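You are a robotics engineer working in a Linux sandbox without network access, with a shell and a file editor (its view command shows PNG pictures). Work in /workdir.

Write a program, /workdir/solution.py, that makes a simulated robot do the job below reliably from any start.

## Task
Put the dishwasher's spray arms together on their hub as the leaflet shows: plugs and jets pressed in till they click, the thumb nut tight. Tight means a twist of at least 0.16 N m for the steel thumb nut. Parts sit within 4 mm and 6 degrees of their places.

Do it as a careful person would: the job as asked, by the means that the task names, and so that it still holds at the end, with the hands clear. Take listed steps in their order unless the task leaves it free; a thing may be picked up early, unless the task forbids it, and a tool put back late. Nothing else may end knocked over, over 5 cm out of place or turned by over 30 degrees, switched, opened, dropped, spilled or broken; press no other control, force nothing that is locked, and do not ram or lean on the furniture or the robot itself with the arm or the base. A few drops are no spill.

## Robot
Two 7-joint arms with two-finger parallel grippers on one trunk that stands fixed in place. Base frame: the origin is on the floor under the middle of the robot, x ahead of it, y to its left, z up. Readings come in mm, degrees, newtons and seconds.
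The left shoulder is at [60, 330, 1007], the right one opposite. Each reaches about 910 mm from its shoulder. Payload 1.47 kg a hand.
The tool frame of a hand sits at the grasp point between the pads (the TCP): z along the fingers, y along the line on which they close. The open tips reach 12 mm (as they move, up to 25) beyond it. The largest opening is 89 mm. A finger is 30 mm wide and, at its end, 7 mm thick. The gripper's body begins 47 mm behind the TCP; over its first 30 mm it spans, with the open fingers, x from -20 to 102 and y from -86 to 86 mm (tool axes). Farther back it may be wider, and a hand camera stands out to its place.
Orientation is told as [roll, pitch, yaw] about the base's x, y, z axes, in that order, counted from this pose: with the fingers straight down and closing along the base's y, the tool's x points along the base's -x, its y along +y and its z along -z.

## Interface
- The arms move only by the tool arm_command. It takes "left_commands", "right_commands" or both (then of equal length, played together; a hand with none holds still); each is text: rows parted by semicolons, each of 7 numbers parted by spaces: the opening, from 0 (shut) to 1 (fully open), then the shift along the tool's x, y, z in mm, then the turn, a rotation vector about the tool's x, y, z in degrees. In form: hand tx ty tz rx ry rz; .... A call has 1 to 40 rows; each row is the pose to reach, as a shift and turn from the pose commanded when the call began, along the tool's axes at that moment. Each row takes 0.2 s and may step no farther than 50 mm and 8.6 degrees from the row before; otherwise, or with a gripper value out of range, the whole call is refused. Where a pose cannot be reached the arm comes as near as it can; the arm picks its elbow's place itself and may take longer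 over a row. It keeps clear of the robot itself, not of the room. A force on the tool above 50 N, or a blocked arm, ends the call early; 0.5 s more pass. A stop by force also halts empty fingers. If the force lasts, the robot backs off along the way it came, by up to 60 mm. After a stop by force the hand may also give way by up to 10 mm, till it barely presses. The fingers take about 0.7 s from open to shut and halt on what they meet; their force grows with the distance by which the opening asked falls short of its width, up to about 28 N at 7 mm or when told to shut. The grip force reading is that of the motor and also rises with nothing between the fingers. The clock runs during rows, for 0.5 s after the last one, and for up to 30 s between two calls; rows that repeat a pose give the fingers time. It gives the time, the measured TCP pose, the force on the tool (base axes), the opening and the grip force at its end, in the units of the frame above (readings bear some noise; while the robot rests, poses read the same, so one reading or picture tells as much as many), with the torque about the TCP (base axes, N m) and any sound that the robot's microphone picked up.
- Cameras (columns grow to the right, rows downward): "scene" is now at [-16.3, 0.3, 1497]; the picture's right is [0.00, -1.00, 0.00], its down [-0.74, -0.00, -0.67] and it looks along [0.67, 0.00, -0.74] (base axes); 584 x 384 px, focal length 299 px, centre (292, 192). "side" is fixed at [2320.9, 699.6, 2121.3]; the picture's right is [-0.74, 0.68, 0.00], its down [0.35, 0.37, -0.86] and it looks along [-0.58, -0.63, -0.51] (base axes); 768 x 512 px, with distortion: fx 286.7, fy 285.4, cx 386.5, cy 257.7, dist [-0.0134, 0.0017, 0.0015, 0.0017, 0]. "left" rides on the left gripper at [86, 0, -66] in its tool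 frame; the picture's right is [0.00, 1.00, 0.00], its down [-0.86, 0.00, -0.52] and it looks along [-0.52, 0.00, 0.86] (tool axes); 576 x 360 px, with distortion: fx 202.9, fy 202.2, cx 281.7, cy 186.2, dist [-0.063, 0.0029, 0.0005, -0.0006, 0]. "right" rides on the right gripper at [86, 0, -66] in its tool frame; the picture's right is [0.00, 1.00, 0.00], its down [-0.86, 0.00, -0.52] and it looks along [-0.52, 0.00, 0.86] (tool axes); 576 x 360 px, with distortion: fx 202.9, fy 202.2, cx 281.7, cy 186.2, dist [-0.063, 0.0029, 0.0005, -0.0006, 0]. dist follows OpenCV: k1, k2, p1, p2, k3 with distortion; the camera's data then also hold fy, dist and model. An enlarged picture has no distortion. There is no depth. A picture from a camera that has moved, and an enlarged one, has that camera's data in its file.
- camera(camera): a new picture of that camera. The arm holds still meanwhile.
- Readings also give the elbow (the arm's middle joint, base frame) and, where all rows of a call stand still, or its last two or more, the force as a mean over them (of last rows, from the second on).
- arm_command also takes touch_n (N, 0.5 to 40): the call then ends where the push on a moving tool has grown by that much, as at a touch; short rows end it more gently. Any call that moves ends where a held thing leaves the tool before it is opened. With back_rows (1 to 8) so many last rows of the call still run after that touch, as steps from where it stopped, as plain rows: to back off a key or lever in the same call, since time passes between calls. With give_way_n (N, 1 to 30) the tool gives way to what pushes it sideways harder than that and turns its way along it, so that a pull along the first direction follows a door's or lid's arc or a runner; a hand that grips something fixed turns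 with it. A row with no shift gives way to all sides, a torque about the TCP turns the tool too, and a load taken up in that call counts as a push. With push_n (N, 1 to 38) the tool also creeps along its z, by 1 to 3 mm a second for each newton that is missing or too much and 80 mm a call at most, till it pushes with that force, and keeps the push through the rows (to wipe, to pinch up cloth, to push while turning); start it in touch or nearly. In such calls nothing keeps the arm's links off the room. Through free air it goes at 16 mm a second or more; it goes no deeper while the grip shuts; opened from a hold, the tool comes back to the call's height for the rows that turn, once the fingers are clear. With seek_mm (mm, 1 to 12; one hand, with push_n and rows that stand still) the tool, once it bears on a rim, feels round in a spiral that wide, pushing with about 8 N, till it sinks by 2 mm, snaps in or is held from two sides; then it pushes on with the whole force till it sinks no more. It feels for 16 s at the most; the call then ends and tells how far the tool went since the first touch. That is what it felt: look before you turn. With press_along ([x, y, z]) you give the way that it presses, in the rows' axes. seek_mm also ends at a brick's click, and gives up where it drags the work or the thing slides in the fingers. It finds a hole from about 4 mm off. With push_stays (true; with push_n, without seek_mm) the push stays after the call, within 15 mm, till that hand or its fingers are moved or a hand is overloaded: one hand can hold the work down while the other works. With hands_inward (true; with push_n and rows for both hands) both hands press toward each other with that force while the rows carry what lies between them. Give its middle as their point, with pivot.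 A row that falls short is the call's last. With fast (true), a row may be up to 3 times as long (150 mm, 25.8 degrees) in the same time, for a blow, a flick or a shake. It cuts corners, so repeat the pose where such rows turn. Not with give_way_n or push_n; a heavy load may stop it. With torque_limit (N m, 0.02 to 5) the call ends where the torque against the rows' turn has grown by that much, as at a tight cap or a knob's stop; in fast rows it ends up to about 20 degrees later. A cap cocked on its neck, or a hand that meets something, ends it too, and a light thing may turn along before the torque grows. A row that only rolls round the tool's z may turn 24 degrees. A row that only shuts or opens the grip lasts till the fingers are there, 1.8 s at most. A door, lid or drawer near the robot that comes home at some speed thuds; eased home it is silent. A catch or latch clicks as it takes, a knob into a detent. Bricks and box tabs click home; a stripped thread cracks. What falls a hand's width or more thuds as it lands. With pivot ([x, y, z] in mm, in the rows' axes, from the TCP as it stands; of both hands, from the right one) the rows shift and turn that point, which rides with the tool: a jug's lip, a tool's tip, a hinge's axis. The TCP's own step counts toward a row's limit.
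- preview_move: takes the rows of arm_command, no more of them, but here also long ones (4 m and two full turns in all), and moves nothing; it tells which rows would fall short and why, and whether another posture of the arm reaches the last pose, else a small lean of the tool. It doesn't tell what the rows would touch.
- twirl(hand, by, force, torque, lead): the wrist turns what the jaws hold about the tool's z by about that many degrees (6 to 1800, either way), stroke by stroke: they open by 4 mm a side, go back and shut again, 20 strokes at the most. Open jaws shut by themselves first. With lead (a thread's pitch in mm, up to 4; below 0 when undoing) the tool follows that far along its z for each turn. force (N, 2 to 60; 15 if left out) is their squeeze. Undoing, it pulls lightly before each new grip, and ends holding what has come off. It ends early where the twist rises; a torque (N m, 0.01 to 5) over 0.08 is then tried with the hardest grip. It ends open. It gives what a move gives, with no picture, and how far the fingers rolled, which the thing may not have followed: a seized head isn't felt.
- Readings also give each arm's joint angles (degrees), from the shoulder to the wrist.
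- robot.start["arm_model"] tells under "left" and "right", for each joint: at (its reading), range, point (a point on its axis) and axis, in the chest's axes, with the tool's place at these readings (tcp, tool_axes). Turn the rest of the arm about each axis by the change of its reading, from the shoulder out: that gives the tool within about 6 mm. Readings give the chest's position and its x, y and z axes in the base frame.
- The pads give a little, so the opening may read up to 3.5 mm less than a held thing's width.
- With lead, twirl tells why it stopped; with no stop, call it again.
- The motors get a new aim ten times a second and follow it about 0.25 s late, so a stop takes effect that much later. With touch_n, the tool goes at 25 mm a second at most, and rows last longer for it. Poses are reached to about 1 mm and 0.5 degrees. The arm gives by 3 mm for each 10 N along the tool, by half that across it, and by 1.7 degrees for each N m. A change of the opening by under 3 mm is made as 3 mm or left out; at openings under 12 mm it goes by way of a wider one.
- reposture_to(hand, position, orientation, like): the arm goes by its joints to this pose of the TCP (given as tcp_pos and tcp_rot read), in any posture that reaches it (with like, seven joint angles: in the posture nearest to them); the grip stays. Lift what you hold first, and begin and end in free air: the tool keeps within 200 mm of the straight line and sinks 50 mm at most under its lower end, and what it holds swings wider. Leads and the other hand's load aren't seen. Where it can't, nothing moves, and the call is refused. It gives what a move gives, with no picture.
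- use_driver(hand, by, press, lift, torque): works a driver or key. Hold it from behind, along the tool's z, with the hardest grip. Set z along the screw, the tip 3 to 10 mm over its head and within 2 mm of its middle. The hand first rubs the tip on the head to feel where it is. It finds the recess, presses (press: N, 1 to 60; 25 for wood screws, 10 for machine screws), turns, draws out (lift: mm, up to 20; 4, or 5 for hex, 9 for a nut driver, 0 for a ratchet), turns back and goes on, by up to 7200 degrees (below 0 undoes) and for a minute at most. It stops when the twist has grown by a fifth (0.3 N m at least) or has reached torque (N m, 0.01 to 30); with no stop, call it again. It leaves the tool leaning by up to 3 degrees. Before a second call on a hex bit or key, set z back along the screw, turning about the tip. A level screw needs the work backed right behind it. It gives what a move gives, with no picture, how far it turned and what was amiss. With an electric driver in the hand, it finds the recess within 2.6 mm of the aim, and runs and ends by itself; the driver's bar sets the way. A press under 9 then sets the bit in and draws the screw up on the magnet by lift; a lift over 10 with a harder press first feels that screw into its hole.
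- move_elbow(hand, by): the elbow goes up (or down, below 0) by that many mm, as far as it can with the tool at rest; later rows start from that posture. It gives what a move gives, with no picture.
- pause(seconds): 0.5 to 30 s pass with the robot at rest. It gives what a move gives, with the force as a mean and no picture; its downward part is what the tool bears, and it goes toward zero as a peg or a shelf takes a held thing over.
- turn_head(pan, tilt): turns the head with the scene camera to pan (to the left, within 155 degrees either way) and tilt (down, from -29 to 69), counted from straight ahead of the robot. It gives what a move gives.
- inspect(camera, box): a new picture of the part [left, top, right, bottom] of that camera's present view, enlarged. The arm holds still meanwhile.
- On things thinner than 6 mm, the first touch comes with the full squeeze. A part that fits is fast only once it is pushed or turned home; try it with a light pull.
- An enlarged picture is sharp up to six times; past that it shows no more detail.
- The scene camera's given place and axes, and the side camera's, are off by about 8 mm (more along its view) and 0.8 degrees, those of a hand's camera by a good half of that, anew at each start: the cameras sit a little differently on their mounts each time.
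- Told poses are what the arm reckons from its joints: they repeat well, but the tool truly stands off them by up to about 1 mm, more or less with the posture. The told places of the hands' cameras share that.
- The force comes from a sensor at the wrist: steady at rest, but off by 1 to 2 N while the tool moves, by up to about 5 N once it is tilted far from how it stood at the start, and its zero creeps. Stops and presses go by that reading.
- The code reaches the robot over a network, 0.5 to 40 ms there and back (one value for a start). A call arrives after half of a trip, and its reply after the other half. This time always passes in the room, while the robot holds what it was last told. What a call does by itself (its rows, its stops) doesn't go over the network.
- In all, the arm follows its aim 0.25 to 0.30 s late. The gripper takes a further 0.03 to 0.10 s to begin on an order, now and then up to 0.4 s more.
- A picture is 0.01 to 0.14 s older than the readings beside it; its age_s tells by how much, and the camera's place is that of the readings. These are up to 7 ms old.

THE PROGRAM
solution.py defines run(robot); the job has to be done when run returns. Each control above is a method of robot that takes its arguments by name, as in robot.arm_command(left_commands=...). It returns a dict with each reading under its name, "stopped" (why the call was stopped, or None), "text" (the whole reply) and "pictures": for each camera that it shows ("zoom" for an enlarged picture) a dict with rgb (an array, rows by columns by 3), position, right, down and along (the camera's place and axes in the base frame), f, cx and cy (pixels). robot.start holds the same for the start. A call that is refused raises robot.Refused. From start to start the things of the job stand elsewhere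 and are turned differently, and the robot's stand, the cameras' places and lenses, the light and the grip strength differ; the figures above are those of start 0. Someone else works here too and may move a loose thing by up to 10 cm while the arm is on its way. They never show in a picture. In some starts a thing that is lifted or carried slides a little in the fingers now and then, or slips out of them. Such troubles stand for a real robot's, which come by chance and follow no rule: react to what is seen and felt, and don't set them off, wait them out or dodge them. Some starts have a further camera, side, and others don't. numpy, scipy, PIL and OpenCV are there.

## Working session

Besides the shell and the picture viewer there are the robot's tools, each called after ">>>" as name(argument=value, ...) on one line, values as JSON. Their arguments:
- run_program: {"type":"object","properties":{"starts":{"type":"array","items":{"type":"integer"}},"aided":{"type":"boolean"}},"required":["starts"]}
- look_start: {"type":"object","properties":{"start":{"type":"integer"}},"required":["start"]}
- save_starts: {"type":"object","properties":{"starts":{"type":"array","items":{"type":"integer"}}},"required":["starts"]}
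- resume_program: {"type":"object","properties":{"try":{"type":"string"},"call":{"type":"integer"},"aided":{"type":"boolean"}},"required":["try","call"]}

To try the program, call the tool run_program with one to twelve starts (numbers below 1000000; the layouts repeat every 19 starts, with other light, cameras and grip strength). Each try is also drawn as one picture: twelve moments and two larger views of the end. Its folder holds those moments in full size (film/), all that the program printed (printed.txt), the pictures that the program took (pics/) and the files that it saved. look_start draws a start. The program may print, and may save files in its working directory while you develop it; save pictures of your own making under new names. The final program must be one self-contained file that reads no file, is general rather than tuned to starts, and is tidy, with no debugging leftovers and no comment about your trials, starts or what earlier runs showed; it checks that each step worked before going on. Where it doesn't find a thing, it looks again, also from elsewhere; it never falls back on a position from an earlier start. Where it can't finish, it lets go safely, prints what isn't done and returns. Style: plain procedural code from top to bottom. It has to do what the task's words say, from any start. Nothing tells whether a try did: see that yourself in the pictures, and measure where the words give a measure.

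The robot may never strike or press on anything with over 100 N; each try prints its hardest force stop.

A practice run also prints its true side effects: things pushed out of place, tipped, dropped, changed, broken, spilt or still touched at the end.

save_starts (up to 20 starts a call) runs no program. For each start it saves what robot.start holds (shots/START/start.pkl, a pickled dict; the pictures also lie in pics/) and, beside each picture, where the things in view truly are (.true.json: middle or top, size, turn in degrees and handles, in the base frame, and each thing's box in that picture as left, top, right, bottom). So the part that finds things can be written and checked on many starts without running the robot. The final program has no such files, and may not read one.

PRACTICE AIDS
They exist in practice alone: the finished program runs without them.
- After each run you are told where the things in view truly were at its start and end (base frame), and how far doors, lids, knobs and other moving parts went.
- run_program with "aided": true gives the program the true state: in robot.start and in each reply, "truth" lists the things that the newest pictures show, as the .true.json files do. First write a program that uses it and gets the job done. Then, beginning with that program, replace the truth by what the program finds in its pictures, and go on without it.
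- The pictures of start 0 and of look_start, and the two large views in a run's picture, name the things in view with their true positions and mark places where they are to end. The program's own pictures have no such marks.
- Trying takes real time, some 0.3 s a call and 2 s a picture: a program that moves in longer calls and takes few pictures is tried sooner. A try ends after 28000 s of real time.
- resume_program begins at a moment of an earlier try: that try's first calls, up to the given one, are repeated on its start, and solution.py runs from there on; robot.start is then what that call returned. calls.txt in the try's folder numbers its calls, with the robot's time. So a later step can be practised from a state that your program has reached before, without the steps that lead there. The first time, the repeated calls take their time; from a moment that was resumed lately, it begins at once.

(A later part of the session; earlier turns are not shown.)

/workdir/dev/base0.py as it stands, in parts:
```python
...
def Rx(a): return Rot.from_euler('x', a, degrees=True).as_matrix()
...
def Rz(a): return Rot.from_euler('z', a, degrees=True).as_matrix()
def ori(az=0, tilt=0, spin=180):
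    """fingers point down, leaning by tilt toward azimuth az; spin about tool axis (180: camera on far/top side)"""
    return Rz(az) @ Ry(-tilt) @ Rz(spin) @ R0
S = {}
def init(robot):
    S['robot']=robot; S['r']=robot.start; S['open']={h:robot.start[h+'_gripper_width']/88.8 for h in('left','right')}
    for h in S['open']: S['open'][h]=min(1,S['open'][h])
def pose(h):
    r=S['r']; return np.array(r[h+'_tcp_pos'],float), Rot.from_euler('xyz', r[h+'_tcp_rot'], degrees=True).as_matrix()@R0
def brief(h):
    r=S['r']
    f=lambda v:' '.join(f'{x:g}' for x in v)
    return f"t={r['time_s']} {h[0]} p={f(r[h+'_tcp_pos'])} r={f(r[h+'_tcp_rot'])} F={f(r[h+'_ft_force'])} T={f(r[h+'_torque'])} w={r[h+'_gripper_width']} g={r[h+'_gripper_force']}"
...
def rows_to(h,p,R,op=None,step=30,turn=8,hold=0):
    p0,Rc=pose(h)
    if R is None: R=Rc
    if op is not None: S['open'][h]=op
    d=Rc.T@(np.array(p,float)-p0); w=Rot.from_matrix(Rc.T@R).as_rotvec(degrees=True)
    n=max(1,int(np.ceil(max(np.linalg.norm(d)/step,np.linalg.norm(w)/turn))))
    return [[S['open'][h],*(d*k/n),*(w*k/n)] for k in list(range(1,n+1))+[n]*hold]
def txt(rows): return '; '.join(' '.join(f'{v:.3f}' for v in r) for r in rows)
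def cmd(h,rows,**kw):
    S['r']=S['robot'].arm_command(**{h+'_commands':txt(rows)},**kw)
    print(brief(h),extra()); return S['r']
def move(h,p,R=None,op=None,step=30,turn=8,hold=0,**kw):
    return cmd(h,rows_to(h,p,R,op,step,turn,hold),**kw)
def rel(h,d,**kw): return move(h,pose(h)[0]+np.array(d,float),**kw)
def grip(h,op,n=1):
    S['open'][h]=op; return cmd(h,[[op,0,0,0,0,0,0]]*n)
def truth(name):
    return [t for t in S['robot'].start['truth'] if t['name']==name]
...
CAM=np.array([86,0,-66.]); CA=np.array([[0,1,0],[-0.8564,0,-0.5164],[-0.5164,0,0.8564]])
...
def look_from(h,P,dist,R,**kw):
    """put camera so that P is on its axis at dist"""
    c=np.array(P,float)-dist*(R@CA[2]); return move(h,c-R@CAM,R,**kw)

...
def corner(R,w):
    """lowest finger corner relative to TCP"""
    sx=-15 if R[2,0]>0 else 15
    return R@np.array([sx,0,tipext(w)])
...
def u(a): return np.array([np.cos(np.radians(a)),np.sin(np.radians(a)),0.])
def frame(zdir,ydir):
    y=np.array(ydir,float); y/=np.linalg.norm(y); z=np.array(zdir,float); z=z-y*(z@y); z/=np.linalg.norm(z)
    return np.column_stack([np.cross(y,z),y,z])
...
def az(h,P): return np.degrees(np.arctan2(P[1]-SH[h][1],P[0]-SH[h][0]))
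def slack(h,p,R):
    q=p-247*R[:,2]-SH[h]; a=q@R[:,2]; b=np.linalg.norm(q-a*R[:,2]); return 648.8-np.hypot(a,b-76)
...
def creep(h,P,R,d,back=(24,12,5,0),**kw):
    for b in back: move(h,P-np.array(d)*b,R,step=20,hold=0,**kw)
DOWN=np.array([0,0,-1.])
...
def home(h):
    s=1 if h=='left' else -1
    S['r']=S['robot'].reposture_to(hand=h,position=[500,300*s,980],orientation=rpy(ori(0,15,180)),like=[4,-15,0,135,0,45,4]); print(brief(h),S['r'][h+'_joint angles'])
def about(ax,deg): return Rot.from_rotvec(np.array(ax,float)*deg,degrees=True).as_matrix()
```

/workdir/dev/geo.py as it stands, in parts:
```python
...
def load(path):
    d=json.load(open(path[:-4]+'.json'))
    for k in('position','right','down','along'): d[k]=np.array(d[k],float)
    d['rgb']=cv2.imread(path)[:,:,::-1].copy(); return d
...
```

```bash
cd /workdir; cat > dev/a1.py <<'E'
import os
LOG=open('log.txt','w'); REC=[]
def print(*a): LOG.write(' '.join(str(x) for x in a)+'\n'); LOG.flush()
class Proxy:
    def __init__(s,r): s.r=r; s.n=0; s.start=r.start
    def __getattr__(s,k):
        def f(**kw):
            s.n+=1; r=getattr(s.r,k)(**kw); S['r']={**S['r'],**r}; S['r'].pop('truth',None); S['n']=s.n
            if 'heard' in r['text']: S['heard'].append([l for l in r['text'].split('\n') if 'heard' in l][0])
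            return r
        return f
def extra():
    return ' | '.join(l[:200] for l in S['r']['text'].split('\n') if not l.startswith(('left_','right_','time_s','chest','head pan','left joints allow','right joints allow','stops so far')))
def shot(h,tag,P=None,half=None):
    if P is None: r=S['robot'].camera(camera=h); pic=r['pictures'][h]
    else:
        p,R=pose(h); c=p+R@CAM; v=CA@R.T@(np.array(P,float)-c)
        x,y=v[:2]/v[2]; r2=x*x+y*y; k=1-0.063*r2+0.0029*r2*r2
        u_,w=281.7+202.9*x*k,186.2+202.2*y*k
        a=min(287,max(48,half*203/v[2])); b=a*360/576
        u_=np.clip(u_,a,576-a); w=np.clip(w,b,360-b)
        r=S['robot'].inspect(camera=h,box=[int(u_-a),int(w-b),int(u_+a),int(w+b)]); pic=r['pictures']['zoom']
    REC.append(dict(n=S['n'],h=h,tag=tag,cam={k:v for k,v in pic.items() if k!='rgb'},pose=pose(h),w=r[h+'_gripper_width'],truth=r['truth'],zoom=P is not None))
    pickle.dump(REC,open('rec.pkl','wb'))
    for t in r['truth']:
        if t['name'] not in('jet tray','spray arm tray') and sum(n in t['name'] for n in('plug','jet')): continue
        o=S['seen'].get(t['name'])
        if o is not None and np.abs(np.array(o)-t['centre']).max()>3 and t['name']!=S.get('held'): print('!! MOVED',t['name'],o,t['centre'],t['yaw'],t['tilt'])
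        S['seen'][t['name']]=t['centre']
    return r['truth']
def sense(h,tag,name,P,half):
    T=[t for t in shot(h,tag,P,half) if name in t['name']]
    if not T or min(np.linalg.norm(np.array(t['centre'])-P) for t in T)>60:
        T=[t for t in shot(h,tag+' wide') if name in t['name']]+[t for t in S['robot'].camera(camera='scene')['truth'] if name in t['name']]
    t=min(T,key=lambda t:np.linalg.norm(np.array(t['centre'])-P)); c=np.array(t['centre'],float)
    p,R=pose(h); print('  >',S['n'],tag,t['name'],c,t['yaw'],t['tilt'],'tool',np.round(R.T@(c-p),1)); return c,t['yaw'],t['tilt']
class Lost(Exception): pass
def held(h,tag,name,half=45):
    p,R=pose(h); c,yaw,tilt=sense(h,tag,name,p+R@[0,0,15],half)
    if S['r'][h+'_gripper_width']<5: print('!! LOST',name); raise Lost
    return R.T@(c-pose(h)[0])
def unload(h,f0):
    for i in range(6):
        f=np.array(S['r'][h+'_ft_force'])-f0
        if np.linalg.norm(f)<2.5: break
        rel(h,f*0.7,step=5,hold=1)
GR={'ring':(-6,2,40,.62,2),'thick':(-19,18,48,.72,0),'thin':(-18,16,36,.6,0),'blue':(-12.5,11,16,.4,1),'yellow':(-12.5,11,16,.4,1),'nut':(-9,4,34,.55,1)}
def fetch(h,name,C,Rf):
    b,zc,w,op,fwd=GR[name]; yaw=-90
    if name in('thick','thin'): yaw=S['yaw']
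    for back in (80,80,25):
        R=Rf(C,yaw); a=np.degrees(np.arctan2(R[1,2],R[0,2]))
        P=C+[0,0,b+zc]-corner(R,w)-fwd*u(a)
        move(h,P+[0,0,back],R,op=op)
        if back==80 and name in('thick','thin'): shot(h,'pre wide '+name)
        C0=C; C,yaw,tilt=sense(h,f'pre{back} '+name,name,C,60 if back==80 else 45)
        if np.linalg.norm(C-C0)>4: print('!! part moved',name,C0,C); rel(h,[0,0,60]); return fetch(h,name,C,Rf)
    move(h,P+[0,0,10],R); move(h,P,R,step=5,touch_n=6); grip(h,0); S['held']=[t for t in S['robot'].start['truth'] if name in t['name']][0]['name']
    held(h,'grip '+name,name); rel(h,[0,0,30],step=10); rel(h,[0,0,110]); return held(h,'lift '+name,name)
def onto(h,name,R,off,depth):
    b=GR[name][0]; hub=S['hub']
    P=np.array([hub[0],hub[1],872-b])-R@off; a=np.degrees(np.arctan2(R[1,2],R[0,2]))
    move(h,P-u(a)*55+[0,0,25],R); hub,_,_=sense(h,'hub for '+name,'hub',np.array([hub[0],hub[1],850]),45); S['hub']=hub; shot(h,'hubwide for '+name,hub,150)
    off=held(h,'near '+name,name)
    P=np.array([hub[0],hub[1],872-b])-R@off; print('slack',slack(h,P,R))
    creep(h,P+[0,0,4],R,DOWN,(20,10,0)); off=held(h,'over '+name,name); P=np.array([hub[0],hub[1],872-b])-R@off; move(h,P,R)
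    rel(h,[0,0,-depth],step=6,touch_n=6); held(h,'down '+name,name)
def job(robot):
    L='left'; Rr='right'
    T=lambda n,i=0:np.array(truth(n)[i]['centre'],float)
    home(Rr); home(L); seen=[]
    for h,y in((Rr,-200),(L,200)):
        move(h,[570,y,1010],ori(0,35,180),op=1); seen+=shot(h,'survey'); 
        for x in (570,760):
            for dy in(-150,150): seen+=shot(h,'surveyzoom',[x,y+dy*(1 if h==L else .5),750],200)
    g=lambda n:[np.array(t['centre'],float) for t in {str(t['centre']):t for t in seen if n in t['name']}.values()]
    for h,name,dz in((Rr,'ring',6),(L,'thin',18)):
        C=g(name)[0]+[0,0,dz]; a=az(h,C)
        if h==L: move(Rr,[450,-400,980],ori(0,15,180))
        else: move(L,[450,400,980],ori(0,15,180))
        for (da,t,roll,d) in ((0,35,0,260),(0,58,0,200),(0,30,32,200),(0,-5,0,190),(0,30,-32,200),(60,35,0,190),(-60,35,0,190)):
            R=Rz(a+da)@Rx(roll)@ori(0,t,180); look_from(h,C,d,R,op=1,hold=1); sense(h,'cal '+name,name,C,45)
        move(h,[520,C[1],950],ori(0,31,180))
    hub=g('hub')[0]; move(Rr,[450,-400,980],ori(0,15,180))
    R=ori(az(L,hub),40,180)
    for i in range(2):
        P=np.array([hub[0],hub[1],800])-R[:,2]*12; move(L,P-R[:,2]*120+[0,0,30],R,op=0.6); shot(L,'hubwide',hub,150); hub,_,_=sense(L,'hub','hub',hub+[0,0,30],70)
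    move(L,P-R[:,2]*40,R); move(L,P,R,step=15); f0=np.array(S['r']['left_ft_force']); grip(L,0); S['held']='spray arm hub'
    tray=g('spray arm tray')[0]
    goal=np.array([tray[0]+178,min(100,hub[1]+20),805.]); G=pose(L)[0]+goal-hub
    for i in range(5):
        e=G-pose(L)[0]; e[2]=0
        if np.linalg.norm(e)<3: break
        rel(L,e,step=8,hold=1)
    unload(L,f0); grip(L,0.5); move(L,pose(L)[0]-R[:,2]*120+[0,0,30],R); S['hub'],_,_=sense(L,'hub','hub',goal+[0,0,30],70); move(L,[480,400,950],ori(-15,20,180))
    a=az(Rr,S['hub']); ya=a-90; S['yaw']=-90
    off=fetch(Rr,'ring',g('ring')[0],lambda C,y:ori(10,40,180))
    R=ori(a,40,180); onto(Rr,'ring',R,off,84); grip(Rr,0.62); S['held']=None; move(Rr,pose(Rr)[0]-R[:,2]*60+[0,0,30],R); sense(Rr,'done ring','ring',S['hub']-[0,0,20],60); move(Rr,[500,-330,950],ori(0,30,180))
    off=fetch(L,'thick',g('thick')[0],lambda C,y:ori(y,25,180))
    onto(L,'thick',ori(ya,25,180),off,84); grip(L,0.72); S['held']=None; rel(L,[0,0,100]); shot(L,'done thick'); hub,ya,_=sense(L,'done thick','thick',S['hub'],60); move(L,[450,500,980],ori(-15,20,180))
    plugs=sorted(g('plug'),key=lambda c:c[1])
    for k,c in enumerate(plugs):
        yaw=-180*(k==0)
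        for back in (90,90,30):
            d0=u(yaw-90); ty=yaw+180*(k==0)
            R=about(u(ty+90),-10)@frame([0,0,-1],u(ty)); P=c+d0*(3.5-2-15)-R[:,2]*14
            move(Rr,P+[0,0,back],R,op=0.6); c,yaw,_=sense(Rr,f'pre{back} plug','plug',c,50)
        move(Rr,P+[0,0,10],R); move(Rr,P,R,step=5,touch_n=6); grip(Rr,0); held(Rr,'grip plug','plug'); rel(Rr,[0,0,130]); off=held(Rr,'lift plug','plug')
        d1=u(ya+180 if k==0 else ya); R=about(u(ya+180),-33)@Rz(ya+90-ty)@R
        end=hub-d1*205; P=end-d1*(4+14.5)-R@off; print('slack',slack(Rr,P,R))
        move(Rr,P-d1*30+[0,0,80],R); shot(Rr,'arm wide'); move(Rr,P-d1*30,R); shot(Rr,'arm wide near'); hub,ya,_=sense(Rr,'tube end','thick',end,60)
        off=held(Rr,'near plug','plug'); d1=u(ya+180 if k==0 else ya); end=hub-d1*205; P=end-d1*(4+14.5)-R@off
        creep(Rr,P,R,d1,(20,10,4,0)); held(Rr,'over plug','plug'); f0=np.array(S['r']['right_ft_force'])
        rel(Rr,d1*16,step=2,touch_n=4); held(Rr,'in plug','plug')
        cmd(Rr,[[0,0,0,0,0,0,0]]*5,push_n=8,press_along=[float(x) for x in pose(Rr)[1].T@d1]); held(Rr,'in plug','plug'); unload(Rr,f0)
        grip(Rr,0.55); move(Rr,pose(Rr)[0]-R[:,2]*60,R); sense(Rr,'done plug','plug',end,60); rel(Rr,[0,0,40])
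        hub,ya,_=sense(Rr,'tube end','thick',end,200)
        if k==0: move(Rr,[600,-200,950],R)
    D={L:u(ya),Rr:u(ya+180)}; move(Rr,[600,-200,950],R); f0={}
    for h in (L,Rr):
        d=D[h]; back=hub-d*224
        R=about(d,-38)@about(u(ya+90),-20)@frame([0,0,-1],u(ya+90)) if h==Rr else ori(ya,25,180)
        c=max(([s,0,24.4] for s in(-15,15)),key=lambda c:(R@c)@d); P=back-R@c-d*6
        move(h,P-d*15+[0,0,80],R,op=0); shot(h,'press wide'); sense(h,'press plug','plug',back,60); creep(h,P,R,d,(15,0)); f0[h]=np.array(S['r'][h+'_ft_force'])
    for h in (L,Rr): rel(h,D[h]*12,step=2,touch_n=3)
    for i in range(12):
        S['robot'].arm_command(**{h+'_commands':txt(rows_to(h,pose(h)[0]+D[h]*4,None,hold=2)) for h in D})
        print(brief(L),'\n',brief(Rr),extra())
        if len([x for x in S['heard'] if 'snap' in x])>=2: break
    S['robot'].arm_command(**{h+'_commands':txt(rows_to(h,pose(h)[0]-D[h]*(15+4*i),None,step=8)) for h in D})
    for h in D: rel(h,[0,0,90]); sense(h,'pressed plug','plug',hub-D[h]*210,60)
    move(Rr,[500,-330,950],ori(0,30,180)); move(L,[480,400,950],ori(-45,25,180))
    off=fetch(L,'thin',g('thin')[0],lambda C,y:ori(y,25,180))
    onto(L,'thin',ori(ya,25,180),off,46); grip(L,0.6); S['held']=None; rel(L,[0,0,100]); shot(L,'done thin'); hub,yt,_=sense(L,'done thin','thin',S['hub']+[0,0,40],60); move(L,[450,500,980],ori(-15,20,180))
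    for name,rad in(('blue',170),('yellow',80)):
        for sg,c in zip((1,-1),g(name)):
            off=fetch(Rr,name,c,lambda C,y:ori(az(Rr,C),40,180))
            s=hub+u(yt)*rad*sg; s[2]=854; R=ori(az(Rr,s),40,180); P=s+[0,0,15.5]-R@off; print('slack',slack(Rr,P,R))
            move(Rr,P+[0,0,25]-u(az(Rr,s))*25,R); shot(Rr,'socket wide'); hub,yt,_=sense(Rr,'socket','thin',s,35); off=held(Rr,'near '+name,name,30)
            s=hub+u(yt)*rad*sg; s[2]=854; P=s+[0,0,15.5]-R@off
            creep(Rr,P,R,DOWN,(12,5,0)); held(Rr,'over '+name,name,30); print('   target',s); f0=np.array(S['r']['right_ft_force'])
            rel(Rr,[0,0,-20],step=2,touch_n=3); held(Rr,'in '+name,name,30); n=len(S['heard'])
            for i in range(14):
                r=rel(Rr,[0,0,-3],hold=2)
                if len(S['heard'])>n or r['stopped']: break
            print('!! JET',S['heard'][n:],S['r']['right_ft_force'])
            unload(Rr,f0); grip(Rr,0.4); rel(Rr,[0,0,50]); sense(Rr,'done '+name,name,s,35); hub,yt,_=sense(Rr,'arm','thin',s,200); move(Rr,[600,-100,950],R)
    off=fetch(Rr,'nut',g('nut')[0],lambda C,y:ori(20,40,180))
    a=az(Rr,hub); R=ori(a+45,40,180); onto(Rr,'nut',R,off,10)
    p,Rm=pose(Rr); hub=S['hub']; off=Rm.T@(np.array([hub[0],hub[1],p[2]])-p); piv=[float(x) for x in off]; z=p[2]
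    for k in range(40):
        p,Rm=pose(Rr); w=Rm.T@DOWN
        r=cmd(Rr,[[0,0,0,0,*(w*x)] for x in np.arange(7.5,91,7.5)],pivot=piv,torque_limit=0.3)
        if k%5==0 or r['stopped']: held(Rr,'turn nut','nut')
        if r['stopped']: break
        grip(Rr,0.5); z-=1.25/4
        p,Rm=pose(Rr); c=p+Rm@off; e=np.array([hub[0],hub[1],z])-c; Rt=ori(a+45,40,180); wv=Rot.from_matrix(Rm.T@Rt).as_rotvec(degrees=True)
        cmd(Rr,[[0.5,*(Rm.T@e*f),*(wv*f)] for f in np.arange(1,13)/12],pivot=piv); grip(Rr,0)
    grip(Rr,0.5); rel(Rr,[0,0,70]); sense(Rr,'done nut','nut',hub+[0,0,60],45); shot(Rr,'end'); move(Rr,[500,-330,980],ori(0,30,180))
def run(robot):
    init(robot); S['robot']=Proxy(robot); S['heard']=[]; S['seen']={}
    try: job(S['robot'])
    except Lost:
        for h in('left','right'): shot(h,'lost')
        for t in robot.camera(camera='scene')['truth']: print(t)
    except Exception:
        import traceback; print(traceback.format_exc())
E
cat dev/base0.py dev/a1.py > solution.py
```

```text
(no output)
```

>>> run_program(starts=[14], aided=true)

```text
start 14: the program ran to its end; ended at 9 s after 4 calls; force stops 0; side effects: none; picture: runs/017_start14/film.png
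truly, at the start (base frame, mm): spray arm hub middle [755.0, 61.0, 805.0], turned -92.0 degrees; bearing ring middle [541.0, -209.0, 750.0], turned 6.0 degrees; thick wash arm middle [595.0, 142.0, 763.0], turned -91.0 degrees; thin rinse arm middle [525.0, 144.0, 762.0], turned -91.0 degrees; end plug middle [603.0, -205.0, 761.0], turned 6.0 degrees; end plug middle [610.0, -274.0, 761.0], turned -174.0 degrees; blue rinse jet middle [666.0, -199.0, 758.0], turned 6.0 degrees; blue rinse jet middle [728.0, -263.0, 758.0], turned 6.0 degrees; yellow rinse jet middle [673.0, -268.0, 758.0], turned 6.0 degrees; yellow rinse jet middle [721.0, -193.0, 758.0], turned 6.0 degrees; steel thumb nut middle [549.0, -283.0, 753.0], turned 6.0 degrees; spray arm tray middle [561.0, 143.0, 747.0], turned -91.0 degrees; jet tray middle [640.0, -236.0, 747.0], turned -84.0 degrees
truly, at the end (base frame, mm): spray arm hub middle [755.0, 61.0, 805.0], turned -92.0 degrees; bearing ring middle [541.0, -209.0, 750.0], turned 6.0 degrees; thick wash arm middle [595.0, 142.0, 763.0], turned -91.0 degrees; thin rinse arm middle [525.0, 144.0, 762.0], turned -91.0 degrees; end plug middle [603.0, -205.0, 761.0], turned 6.0 degrees; end plug middle [610.0, -274.0, 761.0], turned -174.0 degrees; blue rinse jet middle [666.0, -199.0, 758.0], turned 6.0 degrees; blue rinse jet middle [728.0, -263.0, 758.0], turned 6.0 degrees; yellow rinse jet middle [673.0, -268.0, 758.0], turned 6.0 degrees; yellow rinse jet middle [721.0, -193.0, 758.0], turned 6.0 degrees; steel thumb nut middle [549.0, -283.0, 753.0], turned 6.0 degrees; jet tray middle [640.0, -236.0, 747.0], turned -84.0 degrees; spray arm tray middle [561.0, 143.0, 747.0], turned -91.0 degrees
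```

```bash
cd /workdir; cat > dev/log.sh <<'E'
#!/bin/bash
# usage: log.sh from to  (latest run)
d=$(ls -dt /workdir/runs/* | head -1); cut -c1-${3:-200} $d/log.txt | sed 's/ T=[^w]* w=/ w=/' | sed -n "$1,$2p"; tail -1 $d/calls.txt | cut -c1-100
E
dev/log.sh 1 30
```

```text
t=3.6 r p=499.6 -299.8 979.9 r=0.1 15.2 -179.9 F=0.1 0.1 0.2 w=88.9 g=0.0 [3.9, -16.4, 0.5, 136.5, -1.6, 44.8, 5.3]
t=7.2 l p=499.5 300.1 980 r=0 15 -180 F=0 -0.5 -0.4 w=88.9 g=0.0 [4.4, -16.3, 0.0, 136.3, -1.7, 45.0, 5.4]
t=8.9 r p=570.6 -200.1 1010.2 r=-0.5 34.7 179.7 F=-0.2 0.2 0 w=88.9 g=0.1 
Traceback (most recent call last):
  File "solution.py", line 268, in run
    try: job(S['robot'])
         ~~~^^^^^^^^^^^^
  File "solution.py", line 179, in job
    move(h,[570,y,1010],ori(0,35,180),op=1); seen+=shot(h,'survey');
                                                   ~~~~^^^^^^^^^^^^
  File "solution.py", line 129, in shot
    REC.append(dict(n=S['n'],h=h,tag=tag,cam={k:v for k,v in pic.items() if k!='rgb'},pose=pose(h),w=r[h+'_gripper_width'],truth=r['truth'],zoom=P is not None))
                                                                                                     ~^^^^^^^^^^^^^^^^^^^^
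KeyError: 'right_gripper_width'

4 8.9 s camera
```

```bash
cd /workdir; sed -i "s/w=r\[h+'_gripper_width'\],truth/w=S['r'][h+'_gripper_width'],truth/" dev/a1.py; cat dev/base0.py dev/a1.py > solution.py
```

```text
(no output)
```

>>> run_program(starts=[14], aided=true)

```text
start 14: the program ran to its end; ended at 108 s after 111 calls; force stops 0; side effects: none; picture: runs/018_start14/film.png
truly, at the start (base frame, mm): spray arm hub middle [755.0, 61.0, 805.0], turned -92.0 degrees; bearing ring middle [541.0, -209.0, 750.0], turned 6.0 degrees; thick wash arm middle [595.0, 142.0, 763.0], turned -91.0 degrees; thin rinse arm middle [525.0, 144.0, 762.0], turned -91.0 degrees; end plug middle [603.0, -205.0, 761.0], turned 6.0 degrees; end plug middle [610.0, -274.0, 761.0], turned -174.0 degrees; blue rinse jet middle [666.0, -199.0, 758.0], turned 6.0 degrees; blue rinse jet middle [728.0, -263.0, 758.0], turned 6.0 degrees; yellow rinse jet middle [673.0, -268.0, 758.0], turned 6.0 degrees; yellow rinse jet middle [721.0, -193.0, 758.0], turned 6.0 degrees; steel thumb nut middle [549.0, -283.0, 753.0], turned 6.0 degrees; spray arm tray middle [561.0, 143.0, 747.0], turned -91.0 degrees; jet tray middle [640.0, -236.0, 747.0], turned -84.0 degrees
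truly, at the end (base frame, mm): spray arm hub middle [741.0, 79.0, 805.0], turned -96.0 degrees; bearing ring middle [741.0, 78.0, 781.0], turned 25.0 degrees; thick wash arm middle [595.0, 142.0, 763.0], turned -91.0 degrees; thin rinse arm middle [525.0, 144.0, 762.0], turned -91.0 degrees; end plug middle [603.0, -205.0, 761.0], turned 6.0 degrees; end plug middle [610.0, -274.0, 761.0], turned -174.0 degrees; blue rinse jet middle [666.0, -199.0, 758.0], turned 6.0 degrees; blue rinse jet middle [728.0, -263.0, 758.0], turned 6.0 degrees; yellow rinse jet middle [673.0, -268.0, 758.0], turned 6.0 degrees; yellow rinse jet middle [721.0, -193.0, 758.0], turned 6.0 degrees; steel thumb nut middle [549.0, -283.0, 753.0], turned 6.0 degrees; spray arm tray middle [561.0, 143.0, 747.0], turned -91.0 degrees; jet tray middle [640.0, -236.0, 747.0], turned -84.0 degrees
```

```bash
cd /workdir; d=$(ls -dt runs/* | head -1); grep -E '^  >|!!|slack|Trace|Error|heard|stopped|reach' $d/log.txt | cut -c1-150 | sed 's/ T=[^w]* w=/ w=/' | grep -v -E ' cal | pre80 ' | tail -130; tail -1 $d/calls.txt | cut -c1-100
```

```text
t=51.1 l p=514.8 179 865.8 r=0 34.9 115.7 F=-0.2 -0.5 -0.1 w=88.9 g=0.1 left hand out of reach, approached as far as the arm can: ro
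  > 50 hub spray arm hub [755.  61. 805.] -92.0 0 tool [-14.5   1.1 149.6]
  > 53 hub spray arm hub [755.  61. 805.] -92.0 0 tool [-16.3  -1.6 151.3]
  > 65 hub spray arm hub [741.  79. 805.] -96.0 0 tool [-12.    1.7 154.9]
  > 72 pre25 ring bearing ring [ 541. -209.  750.] 6.0 0 tool [-27.2   0.   41.6]
  > 76 grip ring bearing ring [ 542. -209.  750.] 6.0 0 tool [-10.5   0.4  22.8]
  > 79 lift ring bearing ring [ 541. -209.  890.] 6.0 0 tool [-11.1  -0.1  22.3]
  > 81 hub for ring spray arm hub [741.  79. 805.] -96.0 0 tool [-2.980e+01  1.000e-01  1.311e+02]
  > 83 near ring bearing ring [694.  52. 901.] 27.0 0 tool [-9.8 -0.6 22.7]
slack 77.36880763265651
  > 87 over ring bearing ring [741.  78. 880.] 27.0 0 tool [-10.9  -0.2  22.6]
  > 90 down ring bearing ring [741.  79. 795.] 26.0 1 tool [-10.3   0.   22.4]
!! MOVED bearing ring [741.0, 79.0, 795.0] [741.0, 78.0, 781.0] 25.0 0
  > 93 done ring bearing ring [741.  78. 781.] 25.0 0 tool [-39.3   1.1 115.6]
t=103.0 l p=540.6 262.5 904.8 r=1 22.5 125.9 F=-0.2 -0.4 0.1 w=63.6 g=0.0 left hand out of reach, approached as far as the arm can: 
t=103.8 l p=540.6 262.5 904.7 r=1 22.5 125.9 F=-0.6 -0.4 0.1 w=63.6 g=0.0 left hand out of reach, approached as far as the arm can: 
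t=104.5 l p=540.8 261.3 903.7 r=1 22.5 125.9 F=-0.6 -0.2 0.2 w=63.6 g=0.0 left hand out of reach, approached as far as the arm can: 
  > 102 pre25 thick thick wash arm [595. 142. 763.] -91.0 0 tool [ 64.8  22.9 179.6]
t=105.3 l p=540.6 260.4 902.6 r=1 22.5 125.9 F=-0.2 -0.3 0.1 w=63.6 g=0.2 left hand out of reach, approached as far as the arm can: 
t=106.2 l p=539.4 256.1 899 r=1 22.5 125.4 F=-0.4 -0.2 -0.1 w=63.6 g=0.1 left hand out of reach, approached as far as the arm can: r
  > 108 grip thick thick wash arm [595. 142. 763.] -91.0 0 tool [ 63.7  17.6 173.8]
!! LOST thick
111 107.7 s camera
```

```bash
cd /workdir; d=$(ls -dt runs/* | head -1); grep -n -B3 -A1 'reach' $d/log.txt | cut -c1-330 | sed 's/ T=[^w]* w=/ w=/' | head -16; sed -n '1,200p' $d/calls.txt | sed -n '95,99p' | cut -c1-200; python3 - <<'E'
import pickle,numpy as np
d=pickle.load(open('/workdir/shots/1/start.pkl','rb')); print(d['arm_model']['left']['range'])
R=pickle.load(open('/workdir/runs/018_start14/rec.pkl','rb'))
for r in R[::2]:
    p,Rm=r['pose']; c=r['cam']; A=np.array([c['right'],c['down'],c['along']])@Rm
    print(r['n'],r['h'],r['tag'],np.round(Rm.T@(c['position']-p),1),np.round(np.degrees([A[0,0],A[0,2],np.arctan2(-A[2,0],A[2,2])]),2))
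E
cat dev/kin.py
```

```text
31-  > 41 cal thin thin rinse arm [525. 144. 762.] -91.0 0 tool [-24.6  -9.4 119.6]
32-t=47.7 l p=489.2 116.2 866.1 r=0.1 35 -141.8 F=-0.2 -0.1 -0.6 w=88.9 g=0.0 
33-  > 43 cal thin thin rinse arm [525. 144. 762.] -91.0 0 tool [-2.260e+01  1.000e-01  1.113e+02]
34:t=51.1 l p=514.8 179 865.8 r=0 34.9 115.7 F=-0.2 -0.5 -0.1 w=88.9 g=0.1 left hand out of reach, approached as far as the arm can: row 14 (row 14: joint 7 at its end (1 is at the shoulder); short by 5.0 mm and 9.0 degrees)
35-  > 45 cal thin thin rinse arm [525. 144. 762.] -91.0 0 tool [-29.9   6.  105.7]
--
81-!! MOVED bearing ring [741.0, 79.0, 795.0] [741.0, 78.0, 781.0] 25.0 0
82-  > 93 done ring bearing ring [741.  78. 781.] 25.0 0 tool [-39.3   1.1 115.6]
83-t=100.4 r p=500.9 -330.4 950.6 r=-0.2 29.9 179.8 F=-0.3 0.1 0.1 w=54.8 g=0.0 
84:t=103.0 l p=540.6 262.5 904.8 r=1 22.5 125.9 F=-0.2 -0.4 0.1 w=63.6 g=0.0 left hand out of reach, approached as far as the arm can: row 6 (row 6: joint 6, 7 at its end (1 is at the shoulder); short by 21.0 mm and 6.0 degrees)
85-  > 97 pre80 thick thick wash arm [595. 142. 763.] -91.0 0 tool [ 65.4  23.4 181. ]
86:t=103.8 l p=540.6 262.5 904.7 r=1 22.5 125.9 F=-0.6 -0.4 0.1 w=63.6 g=0.0 left hand out of reach, approached as far as the arm can: row 1 (row 1: joint 6, 7 at its end (1 is at the shoulder); short by 28.0 mm and 7.0 degrees)
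87-  > 100 pre80 thick thick wash arm [595. 142. 763.] -91.0 0 tool [ 65.4  23.4 180.9]
88:t=104.5 l p=540.8 261.3 903.7 r=1 22.5 125.9 F=-0.6 -0.2 0.2 w=63.6 g=0.0 left hand out of reach, approached as far as the arm can: row 1 (row 1: joint 6, 7 at its end (1 is at the shoulder); short by 26.0 mm and 6.0 degrees)
89-  > 102 pre25 thick thick wash arm [595. 142. 763.] -91.0 0 tool [ 64.8  22.9 179.6]
90:t=105.3 l p=540.6 260.4 902.6 r=1 22.5 125.9 F=-0.2 -0.3 0.1 w=63.6 g=0.2 left hand out of reach, approached as far as the arm can: row 1 (row 1: joint 6, 7 at its end (1 is at the shoulder); short by 27.0 mm and 6.0 degrees)
95 103.0 s arm_command
96 103.0 s camera
97 103.0 s inspect
98 103.8 s arm_command
99 103.8 s camera
[[-175.0, 175.0], [-116.0, 118.0], [-175.0, 175.0], [-3.0, 181.0], [-175.0, 175.0], [-95.0, 178.0], [-175.0, 175.0]]
4 right survey [ 85.7  -0.1 -65.1] [-1.000e-02 -1.200e-01  3.113e+01]
6 right surveyzoom [ 85.8  -0.1 -65.2] [-1.000e-02 -1.100e-01  3.111e+01]
8 right surveyzoom [ 85.8  -0.1 -65.3] [-0.  -0.1 31.1]
11 left surveyzoom [ 86.9   0.1 -66.7] [-3.000e-02 -5.000e-02  3.113e+01]
13 left surveyzoom [ 86.9   0.1 -66.7] [-3.000e-02 -5.000e-02  3.113e+01]
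17 right cal ring [ 85.9  -0.1 -64.9] [-0.08 -0.06 31.21]
21 right cal ring [ 86.1   0.3 -65.2] [-1.000e-02 -6.000e-02  3.116e+01]
25 right cal ring [ 86.1  -1.3 -65. ] [-0.04 -0.08 31.17]
29 right cal ring [ 85.5  -0.2 -64.9] [-0.05 -0.12 31.11]
35 left cal thin [ 87.2   0.  -66.3] [ 2.000e-02 -3.000e-02  3.115e+01]
39 left cal thin [ 86.4   0.2 -67. ] [-9.000e-02 -2.000e-02  3.112e+01]
43 left cal thin [ 86.8   0.  -66.7] [-0.04 -0.05 31.18]
49 left hubwide [ 87.2  -0.1 -66.5] [-0.04 -0.14 31.2 ]
52 left hubwide [ 86.8  -0.1 -66.7] [-0.   -0.05 31.19]
65 left hub [ 86.9  -0.1 -66.4] [-3.000e-02 -1.100e-01  3.112e+01]
70 right pre80 ring [ 85.6  -0.1 -65.2] [-0.06 -0.06 31.14]
76 right grip ring [ 85.4  -0.3 -64.9] [-2.000e-02 -3.000e-02  3.114e+01]
81 right hub for ring [ 85.6  -0.1 -65.2] [-0.000e+00  1.000e-02  3.121e+01]
83 right near ring [ 85.6  -0.2 -65.2] [1.000e-02 4.000e-02 3.125e+01]
90 right down ring [ 85.7  -0.2 -65. ] [-0.06 -0.08 31.16]
96 left pre wide thick [ 87.   -0.  -66.9] [-2.000e-02 -5.000e-02  3.111e+01]
99 left pre wide thick [ 87.   -0.2 -66.9] [-1.00e-02 -6.00e-02  3.11e+01]
102 left pre25 thick [ 86.6   0.2 -66.9] [-2.000e-02 -7.000e-02  3.112e+01]
107 left grip thick wide [ 87.1  -0.2 -66.7] [-2.000e-02 -6.000e-02  3.113e+01]
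110 right lost [ 85.9  -0.2 -65.3] [-0.07 -0.07 31.16]
import numpy as np,pickle
from scipy.spatial.transform import Rotation as Rot
from scipy.optimize import least_squares
M=pickle.load(open('/workdir/shots/0/start.pkl','rb'))['arm_model']
def fk(h,q,pts=False):
    m=M[h]; P=np.array(m['point'],float); A=np.array(m['axis'],float); t=np.array(m['tcp'],float); R=np.array(m['tool_axes'],float).T
    for i in range(7):
        G=Rot.from_rotvec(A[i]/np.linalg.norm(A[i])*(q[i]-m['at'][i]),degrees=True).as_matrix(); o=P[i].copy()
        P[i+1:]=(P[i+1:]-o)@G.T+o; A[i+1:]=A[i+1:]@G.T; t=G@(t-o)+o; R=G@R
    c=np.array([0,0,1007.])
    return (t+c,R,P+c) if pts else (t+c,R)
def ik(h,p,R,q0,w=0.01):
    def f(q):
        t,Q=fk(h,q); return np.r_[t-p,3*Rot.from_matrix(Q@R.T).as_rotvec(degrees=True),w*(q-q0),0.05*q[2]]
    rg=np.array(M[h]['range']); s=least_squares(f,np.clip(q0,rg[:,0]+1,rg[:,1]-1),bounds=rg.T); return s.x.round(1),np.abs(s.fun[:6]).max().round(2)
```

```bash
cd /workdir; python3 - <<'E'
import re
s=open('dev/base0.py').read()
s=s.replace("""g={r[h+'_gripper_force']}\"""","""j={' '.join(str(round(x)) for x in r[h+'_joint angles'])}\"""")
open('dev/base0.py','w').write(s)
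E
cat > /tmp/s.py <<'E'
def run(robot):
    init(robot); S['robot']=Proxy(robot); S['heard']=[]; S['seen']={}
    L='left'; home('right'); home(L); h=L
    move(h,[570,200,1010],ori(0,35,180),op=1);move(L,[450,400,980],ori(0,15,180))
    C=np.array([525,144,780.]); a=az(h,C)
    for (da,t,roll,d) in ((0,35,0,260),(0,58,0,200),(0,30,32,200),(0,-5,0,190),(0,30,-32,200),(60,35,0,190),(-60,35,0,190)):
        R=Rz(a+da)@Rx(roll)@ori(0,t,180); look_from(h,C,d,R,op=1,hold=1)
    move(h,[520,C[1],950],ori(0,31,180))
    home(L)
    move(L,[595,160,860],ori(-91,25,180)); move(L,[595,160,790+40],ori(-91,25,180)); move(L,[745,100,920],ori(-60,25,180))
    home(L)
    move(L,[595,140,860],ori(91,10,0)); move(L,[595,140,860],ori(91,-25,0))
E
(cat dev/base0.py dev/a1.py /tmp/s.py) > solution.py
```

```text
(no output)
```

>>> run_program(starts=[14], aided=true)

```text
start 14: the program ran to its end; ended at 45 s after 19 calls; force stops 0; side effects: none; picture: runs/019_start14/film.png
truly, at the start (base frame, mm): spray arm hub middle [755.0, 61.0, 805.0], turned -92.0 degrees; bearing ring middle [541.0, -209.0, 750.0], turned 6.0 degrees; thick wash arm middle [595.0, 142.0, 763.0], turned -91.0 degrees; thin rinse arm middle [525.0, 144.0, 762.0], turned -91.0 degrees; end plug middle [603.0, -205.0, 761.0], turned 6.0 degrees; end plug middle [610.0, -274.0, 761.0], turned -174.0 degrees; blue rinse jet middle [666.0, -199.0, 758.0], turned 6.0 degrees; blue rinse jet middle [728.0, -263.0, 758.0], turned 6.0 degrees; yellow rinse jet middle [673.0, -268.0, 758.0], turned 6.0 degrees; yellow rinse jet middle [721.0, -193.0, 758.0], turned 6.0 degrees; steel thumb nut middle [549.0, -283.0, 753.0], turned 6.0 degrees; spray arm tray middle [561.0, 143.0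, 747.0], turned -91.0 degrees; jet tray middle [640.0, -236.0, 747.0], turned -84.0 degrees
truly, at the end (base frame, mm): spray arm hub middle [755.0, 61.0, 805.0], turned -92.0 degrees; bearing ring middle [541.0, -209.0, 750.0], turned 6.0 degrees; thick wash arm middle [595.0, 142.0, 763.0], turned -91.0 degrees; thin rinse arm middle [525.0, 144.0, 762.0], turned -91.0 degrees; end plug middle [603.0, -205.0, 761.0], turned 6.0 degrees; end plug middle [610.0, -274.0, 761.0], turned -174.0 degrees; blue rinse jet middle [666.0, -199.0, 758.0], turned 6.0 degrees; blue rinse jet middle [728.0, -263.0, 758.0], turned 6.0 degrees; yellow rinse jet middle [673.0, -268.0, 758.0], turned 6.0 degrees; yellow rinse jet middle [721.0, -193.0, 758.0], turned 6.0 degrees; steel thumb nut middle [549.0, -283.0, 753.0], turned 6.0 degrees; spray arm tray middle [561.0, 143.0, 747.0], turned -91.0 degrees; jet tray middle [640.0, -236.0, 747.0], turned -84.0 degrees; leaflet middle [1010.0, 12.0, 873.0], turned -85.0 degrees
```

```bash
cd /workdir; dev/log.sh 1 30 260
```

```text
t=3.6 r p=499.6 -299.8 979.9 r=0.1 15.2 -179.9 F=0.1 0.1 0.2 w=88.9 j=4 -16 0 136 -2 45 5 [3.9, -16.4, 0.5, 136.5, -1.6, 44.8, 5.3]
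t=7.2 l p=499.5 300.1 980 r=0 15 -180 F=0 -0.5 -0.4 w=88.9 j=4 -16 0 136 -2 45 5 [4.4, -16.3, 0.0, 136.3, -1.7, 45.0, 5.4]
t=8.7 l p=570.9 199 1009.9 r=0.2 34.8 -179.8 F=-0.1 -0.3 0.1 w=88.9 j=3 -10 13 134 -17 23 30 
t=10.9 l p=449.8 401.4 980.1 r=0.1 15.4 179.8 F=0.2 -0.6 -0.2 w=88.9 j=1 -26 -12 144 -3 46 -9 
t=13.4 l p=478.7 162.9 934.8 r=-0.3 34.7 158.2 F=0 -0.5 -0.3 w=88.9 j=18 -17 4 156 4 6 -2 
t=14.8 l p=451.3 173.4 850.9 r=0.1 58 158.3 F=-0.4 -0.9 -0.1 w=88.9 j=26 19 -5 169 -1 -66 2 
t=16.7 l p=470.2 109 864.5 r=-35.6 25.1 141.2 F=0.2 0 -0.2 w=88.9 j=54 24 2 122 112 -46 -100 
t=18.6 l p=543.5 136.6 875.9 r=0 -5.1 158 F=0 -0.2 -0.2 w=88.9 j=9 57 33 54 154 -81 -166 
t=20.6 l p=509.8 207.2 864.5 r=35.8 25.2 175.5 F=-0.2 -0.5 0.1 w=88.9 j=-63 51 78 116 156 -29 -176 
t=23.2 l p=489.3 115.1 865.9 r=-0.1 35.2 -141.9 F=0 -0.1 -0.4 w=88.9 j=32 34 21 102 123 -60 -56 
t=26.7 l p=513.4 179.9 865.1 r=-0.2 35.2 115.3 F=-0.4 -0.2 -0.2 w=88.9 j=-48 102 112 120 87 -80 -176 left hand out of reach, approached as far as the arm can: row 14 (row 14: joint 7 at its end (1 is at the shoulder); short by 6.0 mm and 9.0 deg
t=29.1 l p=519.7 143.5 950.6 r=0 30.9 -179.5 F=-0.5 -0.4 -0.3 w=88.9 j=-30 52 94 115 94 -76 -90 
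t=32.1 l p=500 300.2 979.9 r=-0.1 15.2 179.9 F=-0.3 -0.2 -0.5 w=88.9 j=3 -16 1 136 -1 45 5 [3.1, -16.2, 1.3, 136.3, -1.3, 44.8, 5.1]
t=35.3 l p=595.1 159.7 860.4 r=0.3 25.1 89.2 F=-0.6 -0.5 0.3 w=88.9 j=9 23 1 108 33 50 -103 
t=36.3 l p=594.8 160.2 830.1 r=-0.1 25.1 89.1 F=-0.4 -0.3 0.2 w=88.9 j=9 25 2 110 34 46 -105 
t=38.2 l p=744.7 99.9 919.3 r=0.1 24.7 119.8 F=-0.6 -0.6 -0.1 w=88.9 j=18 41 -6 72 27 52 -60 
t=40.2 l p=499.3 300.4 979.5 r=0 15.1 -179.8 F=-0.2 0 -0.6 w=88.9 j=3 -16 1 136 -1 45 5 [3.1, -16.4, 1.2, 136.5, -1.2, 44.9, 5.2]
t=43.2 l p=594.8 139 860.6 r=0.1 -10 90.5 F=0 -0.1 -0.4 w=88.9 j=14 28 10 97 -16 61 -58 
t=44.7 l p=595.1 139.7 860.2 r=0.2 25 91.5 F=-0.9 -0.3 -0.2 w=88.9 j=-9 24 24 110 21 44 -91 
19 44.7 s arm_command
```

```bash
cd /workdir; python3 - <<'E'
s=open('dev/a1.py').read()
s=s.replace("((0,35,0,260),(0,58,0,200),(0,30,32,200),(0,-5,0,190),(0,30,-32,200),(60,35,0,190),(-60,35,0,190))","((0,22,0,270),(0,12,35,200),(0,-12,0,190),(0,12,-35,200),(-60,15,0,190),(0,15,0,190),(60,15,0,190))")
s=s.replace("(L,'thin',18)","(L,'thick',19)").replace("move(h,[520,C[1],950],ori(0,31,180))","move(h,[520,C[1],950],ori(0,15,180))")
s=s.replace("lambda C,y:ori(10,40,180)","lambda C,y:ori(az(Rr,C),40,180)").replace("lambda C,y:ori(20,40,180)","lambda C,y:ori(az(Rr,C),40,180)")
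s=s.replace("ori(0,30,180)","ori(0,20,180)").replace("def run(robot):","np.set_printoptions(suppress=True)\ndef run(robot):")
open('dev/a1.py','w').write(s)
E
cat dev/base0.py dev/a1.py > solution.py
```

```text
(no output)
```

>>> run_program(starts=[14], aided=true)

```text
start 14: the program ran to its end; ended at 470 s after 521 calls; force stops 0; side effects: none; picture: runs/020_start14/film.png
truly, at the start (base frame, mm): spray arm hub middle [755.0, 61.0, 805.0], turned -92.0 degrees; bearing ring middle [541.0, -209.0, 750.0], turned 6.0 degrees; thick wash arm middle [595.0, 142.0, 763.0], turned -91.0 degrees; thin rinse arm middle [525.0, 144.0, 762.0], turned -91.0 degrees; end plug middle [603.0, -205.0, 761.0], turned 6.0 degrees; end plug middle [610.0, -274.0, 761.0], turned -174.0 degrees; blue rinse jet middle [666.0, -199.0, 758.0], turned 6.0 degrees; blue rinse jet middle [728.0, -263.0, 758.0], turned 6.0 degrees; yellow rinse jet middle [673.0, -268.0, 758.0], turned 6.0 degrees; yellow rinse jet middle [721.0, -193.0, 758.0], turned 6.0 degrees; steel thumb nut middle [549.0, -283.0, 753.0], turned 6.0 degrees; spray arm tray middle [561.0, 143.0, 747.0], turned -91.0 degrees; jet tray middle [640.0, -236.0, 747.0], turned -84.0 degrees
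truly, at the end (base frame, mm): spray arm hub middle [790.0, 113.0, 805.0], turned -93.0 degrees; thick wash arm middle [790.0, 112.0, 806.0], turned -70.0 degrees; thin rinse arm middle [790.0, 113.0, 843.0], turned -104.0 degrees; end plug middle [889.0, 127.0, 756.0], turned -75.0 degrees; end plug middle [638.0, -341.0, 756.0], turned -57.0 degrees; blue rinse jet middle [749.0, -52.0, 859.0], turned -29.0 degrees; blue rinse jet middle [656.0, 126.0, 748.0], turned -18.0 degrees; yellow rinse jet middle [771.0, 35.0, 859.0], turned -3.0 degrees; yellow rinse jet middle [657.0, 169.0, 748.0], turned -91.0 degrees; steel thumb nut middle [740.0, 126.0, 761.0], turned -12.0 degrees; spray arm tray middle [561.0, 143.0, 747.0], turned -91.0 degrees; leaflet middle [1010.0, 12.0, 873.0], turned -85.0 degrees; jet tray middle [640.0, -236.0, 747.0], turned -84.0 degrees
```

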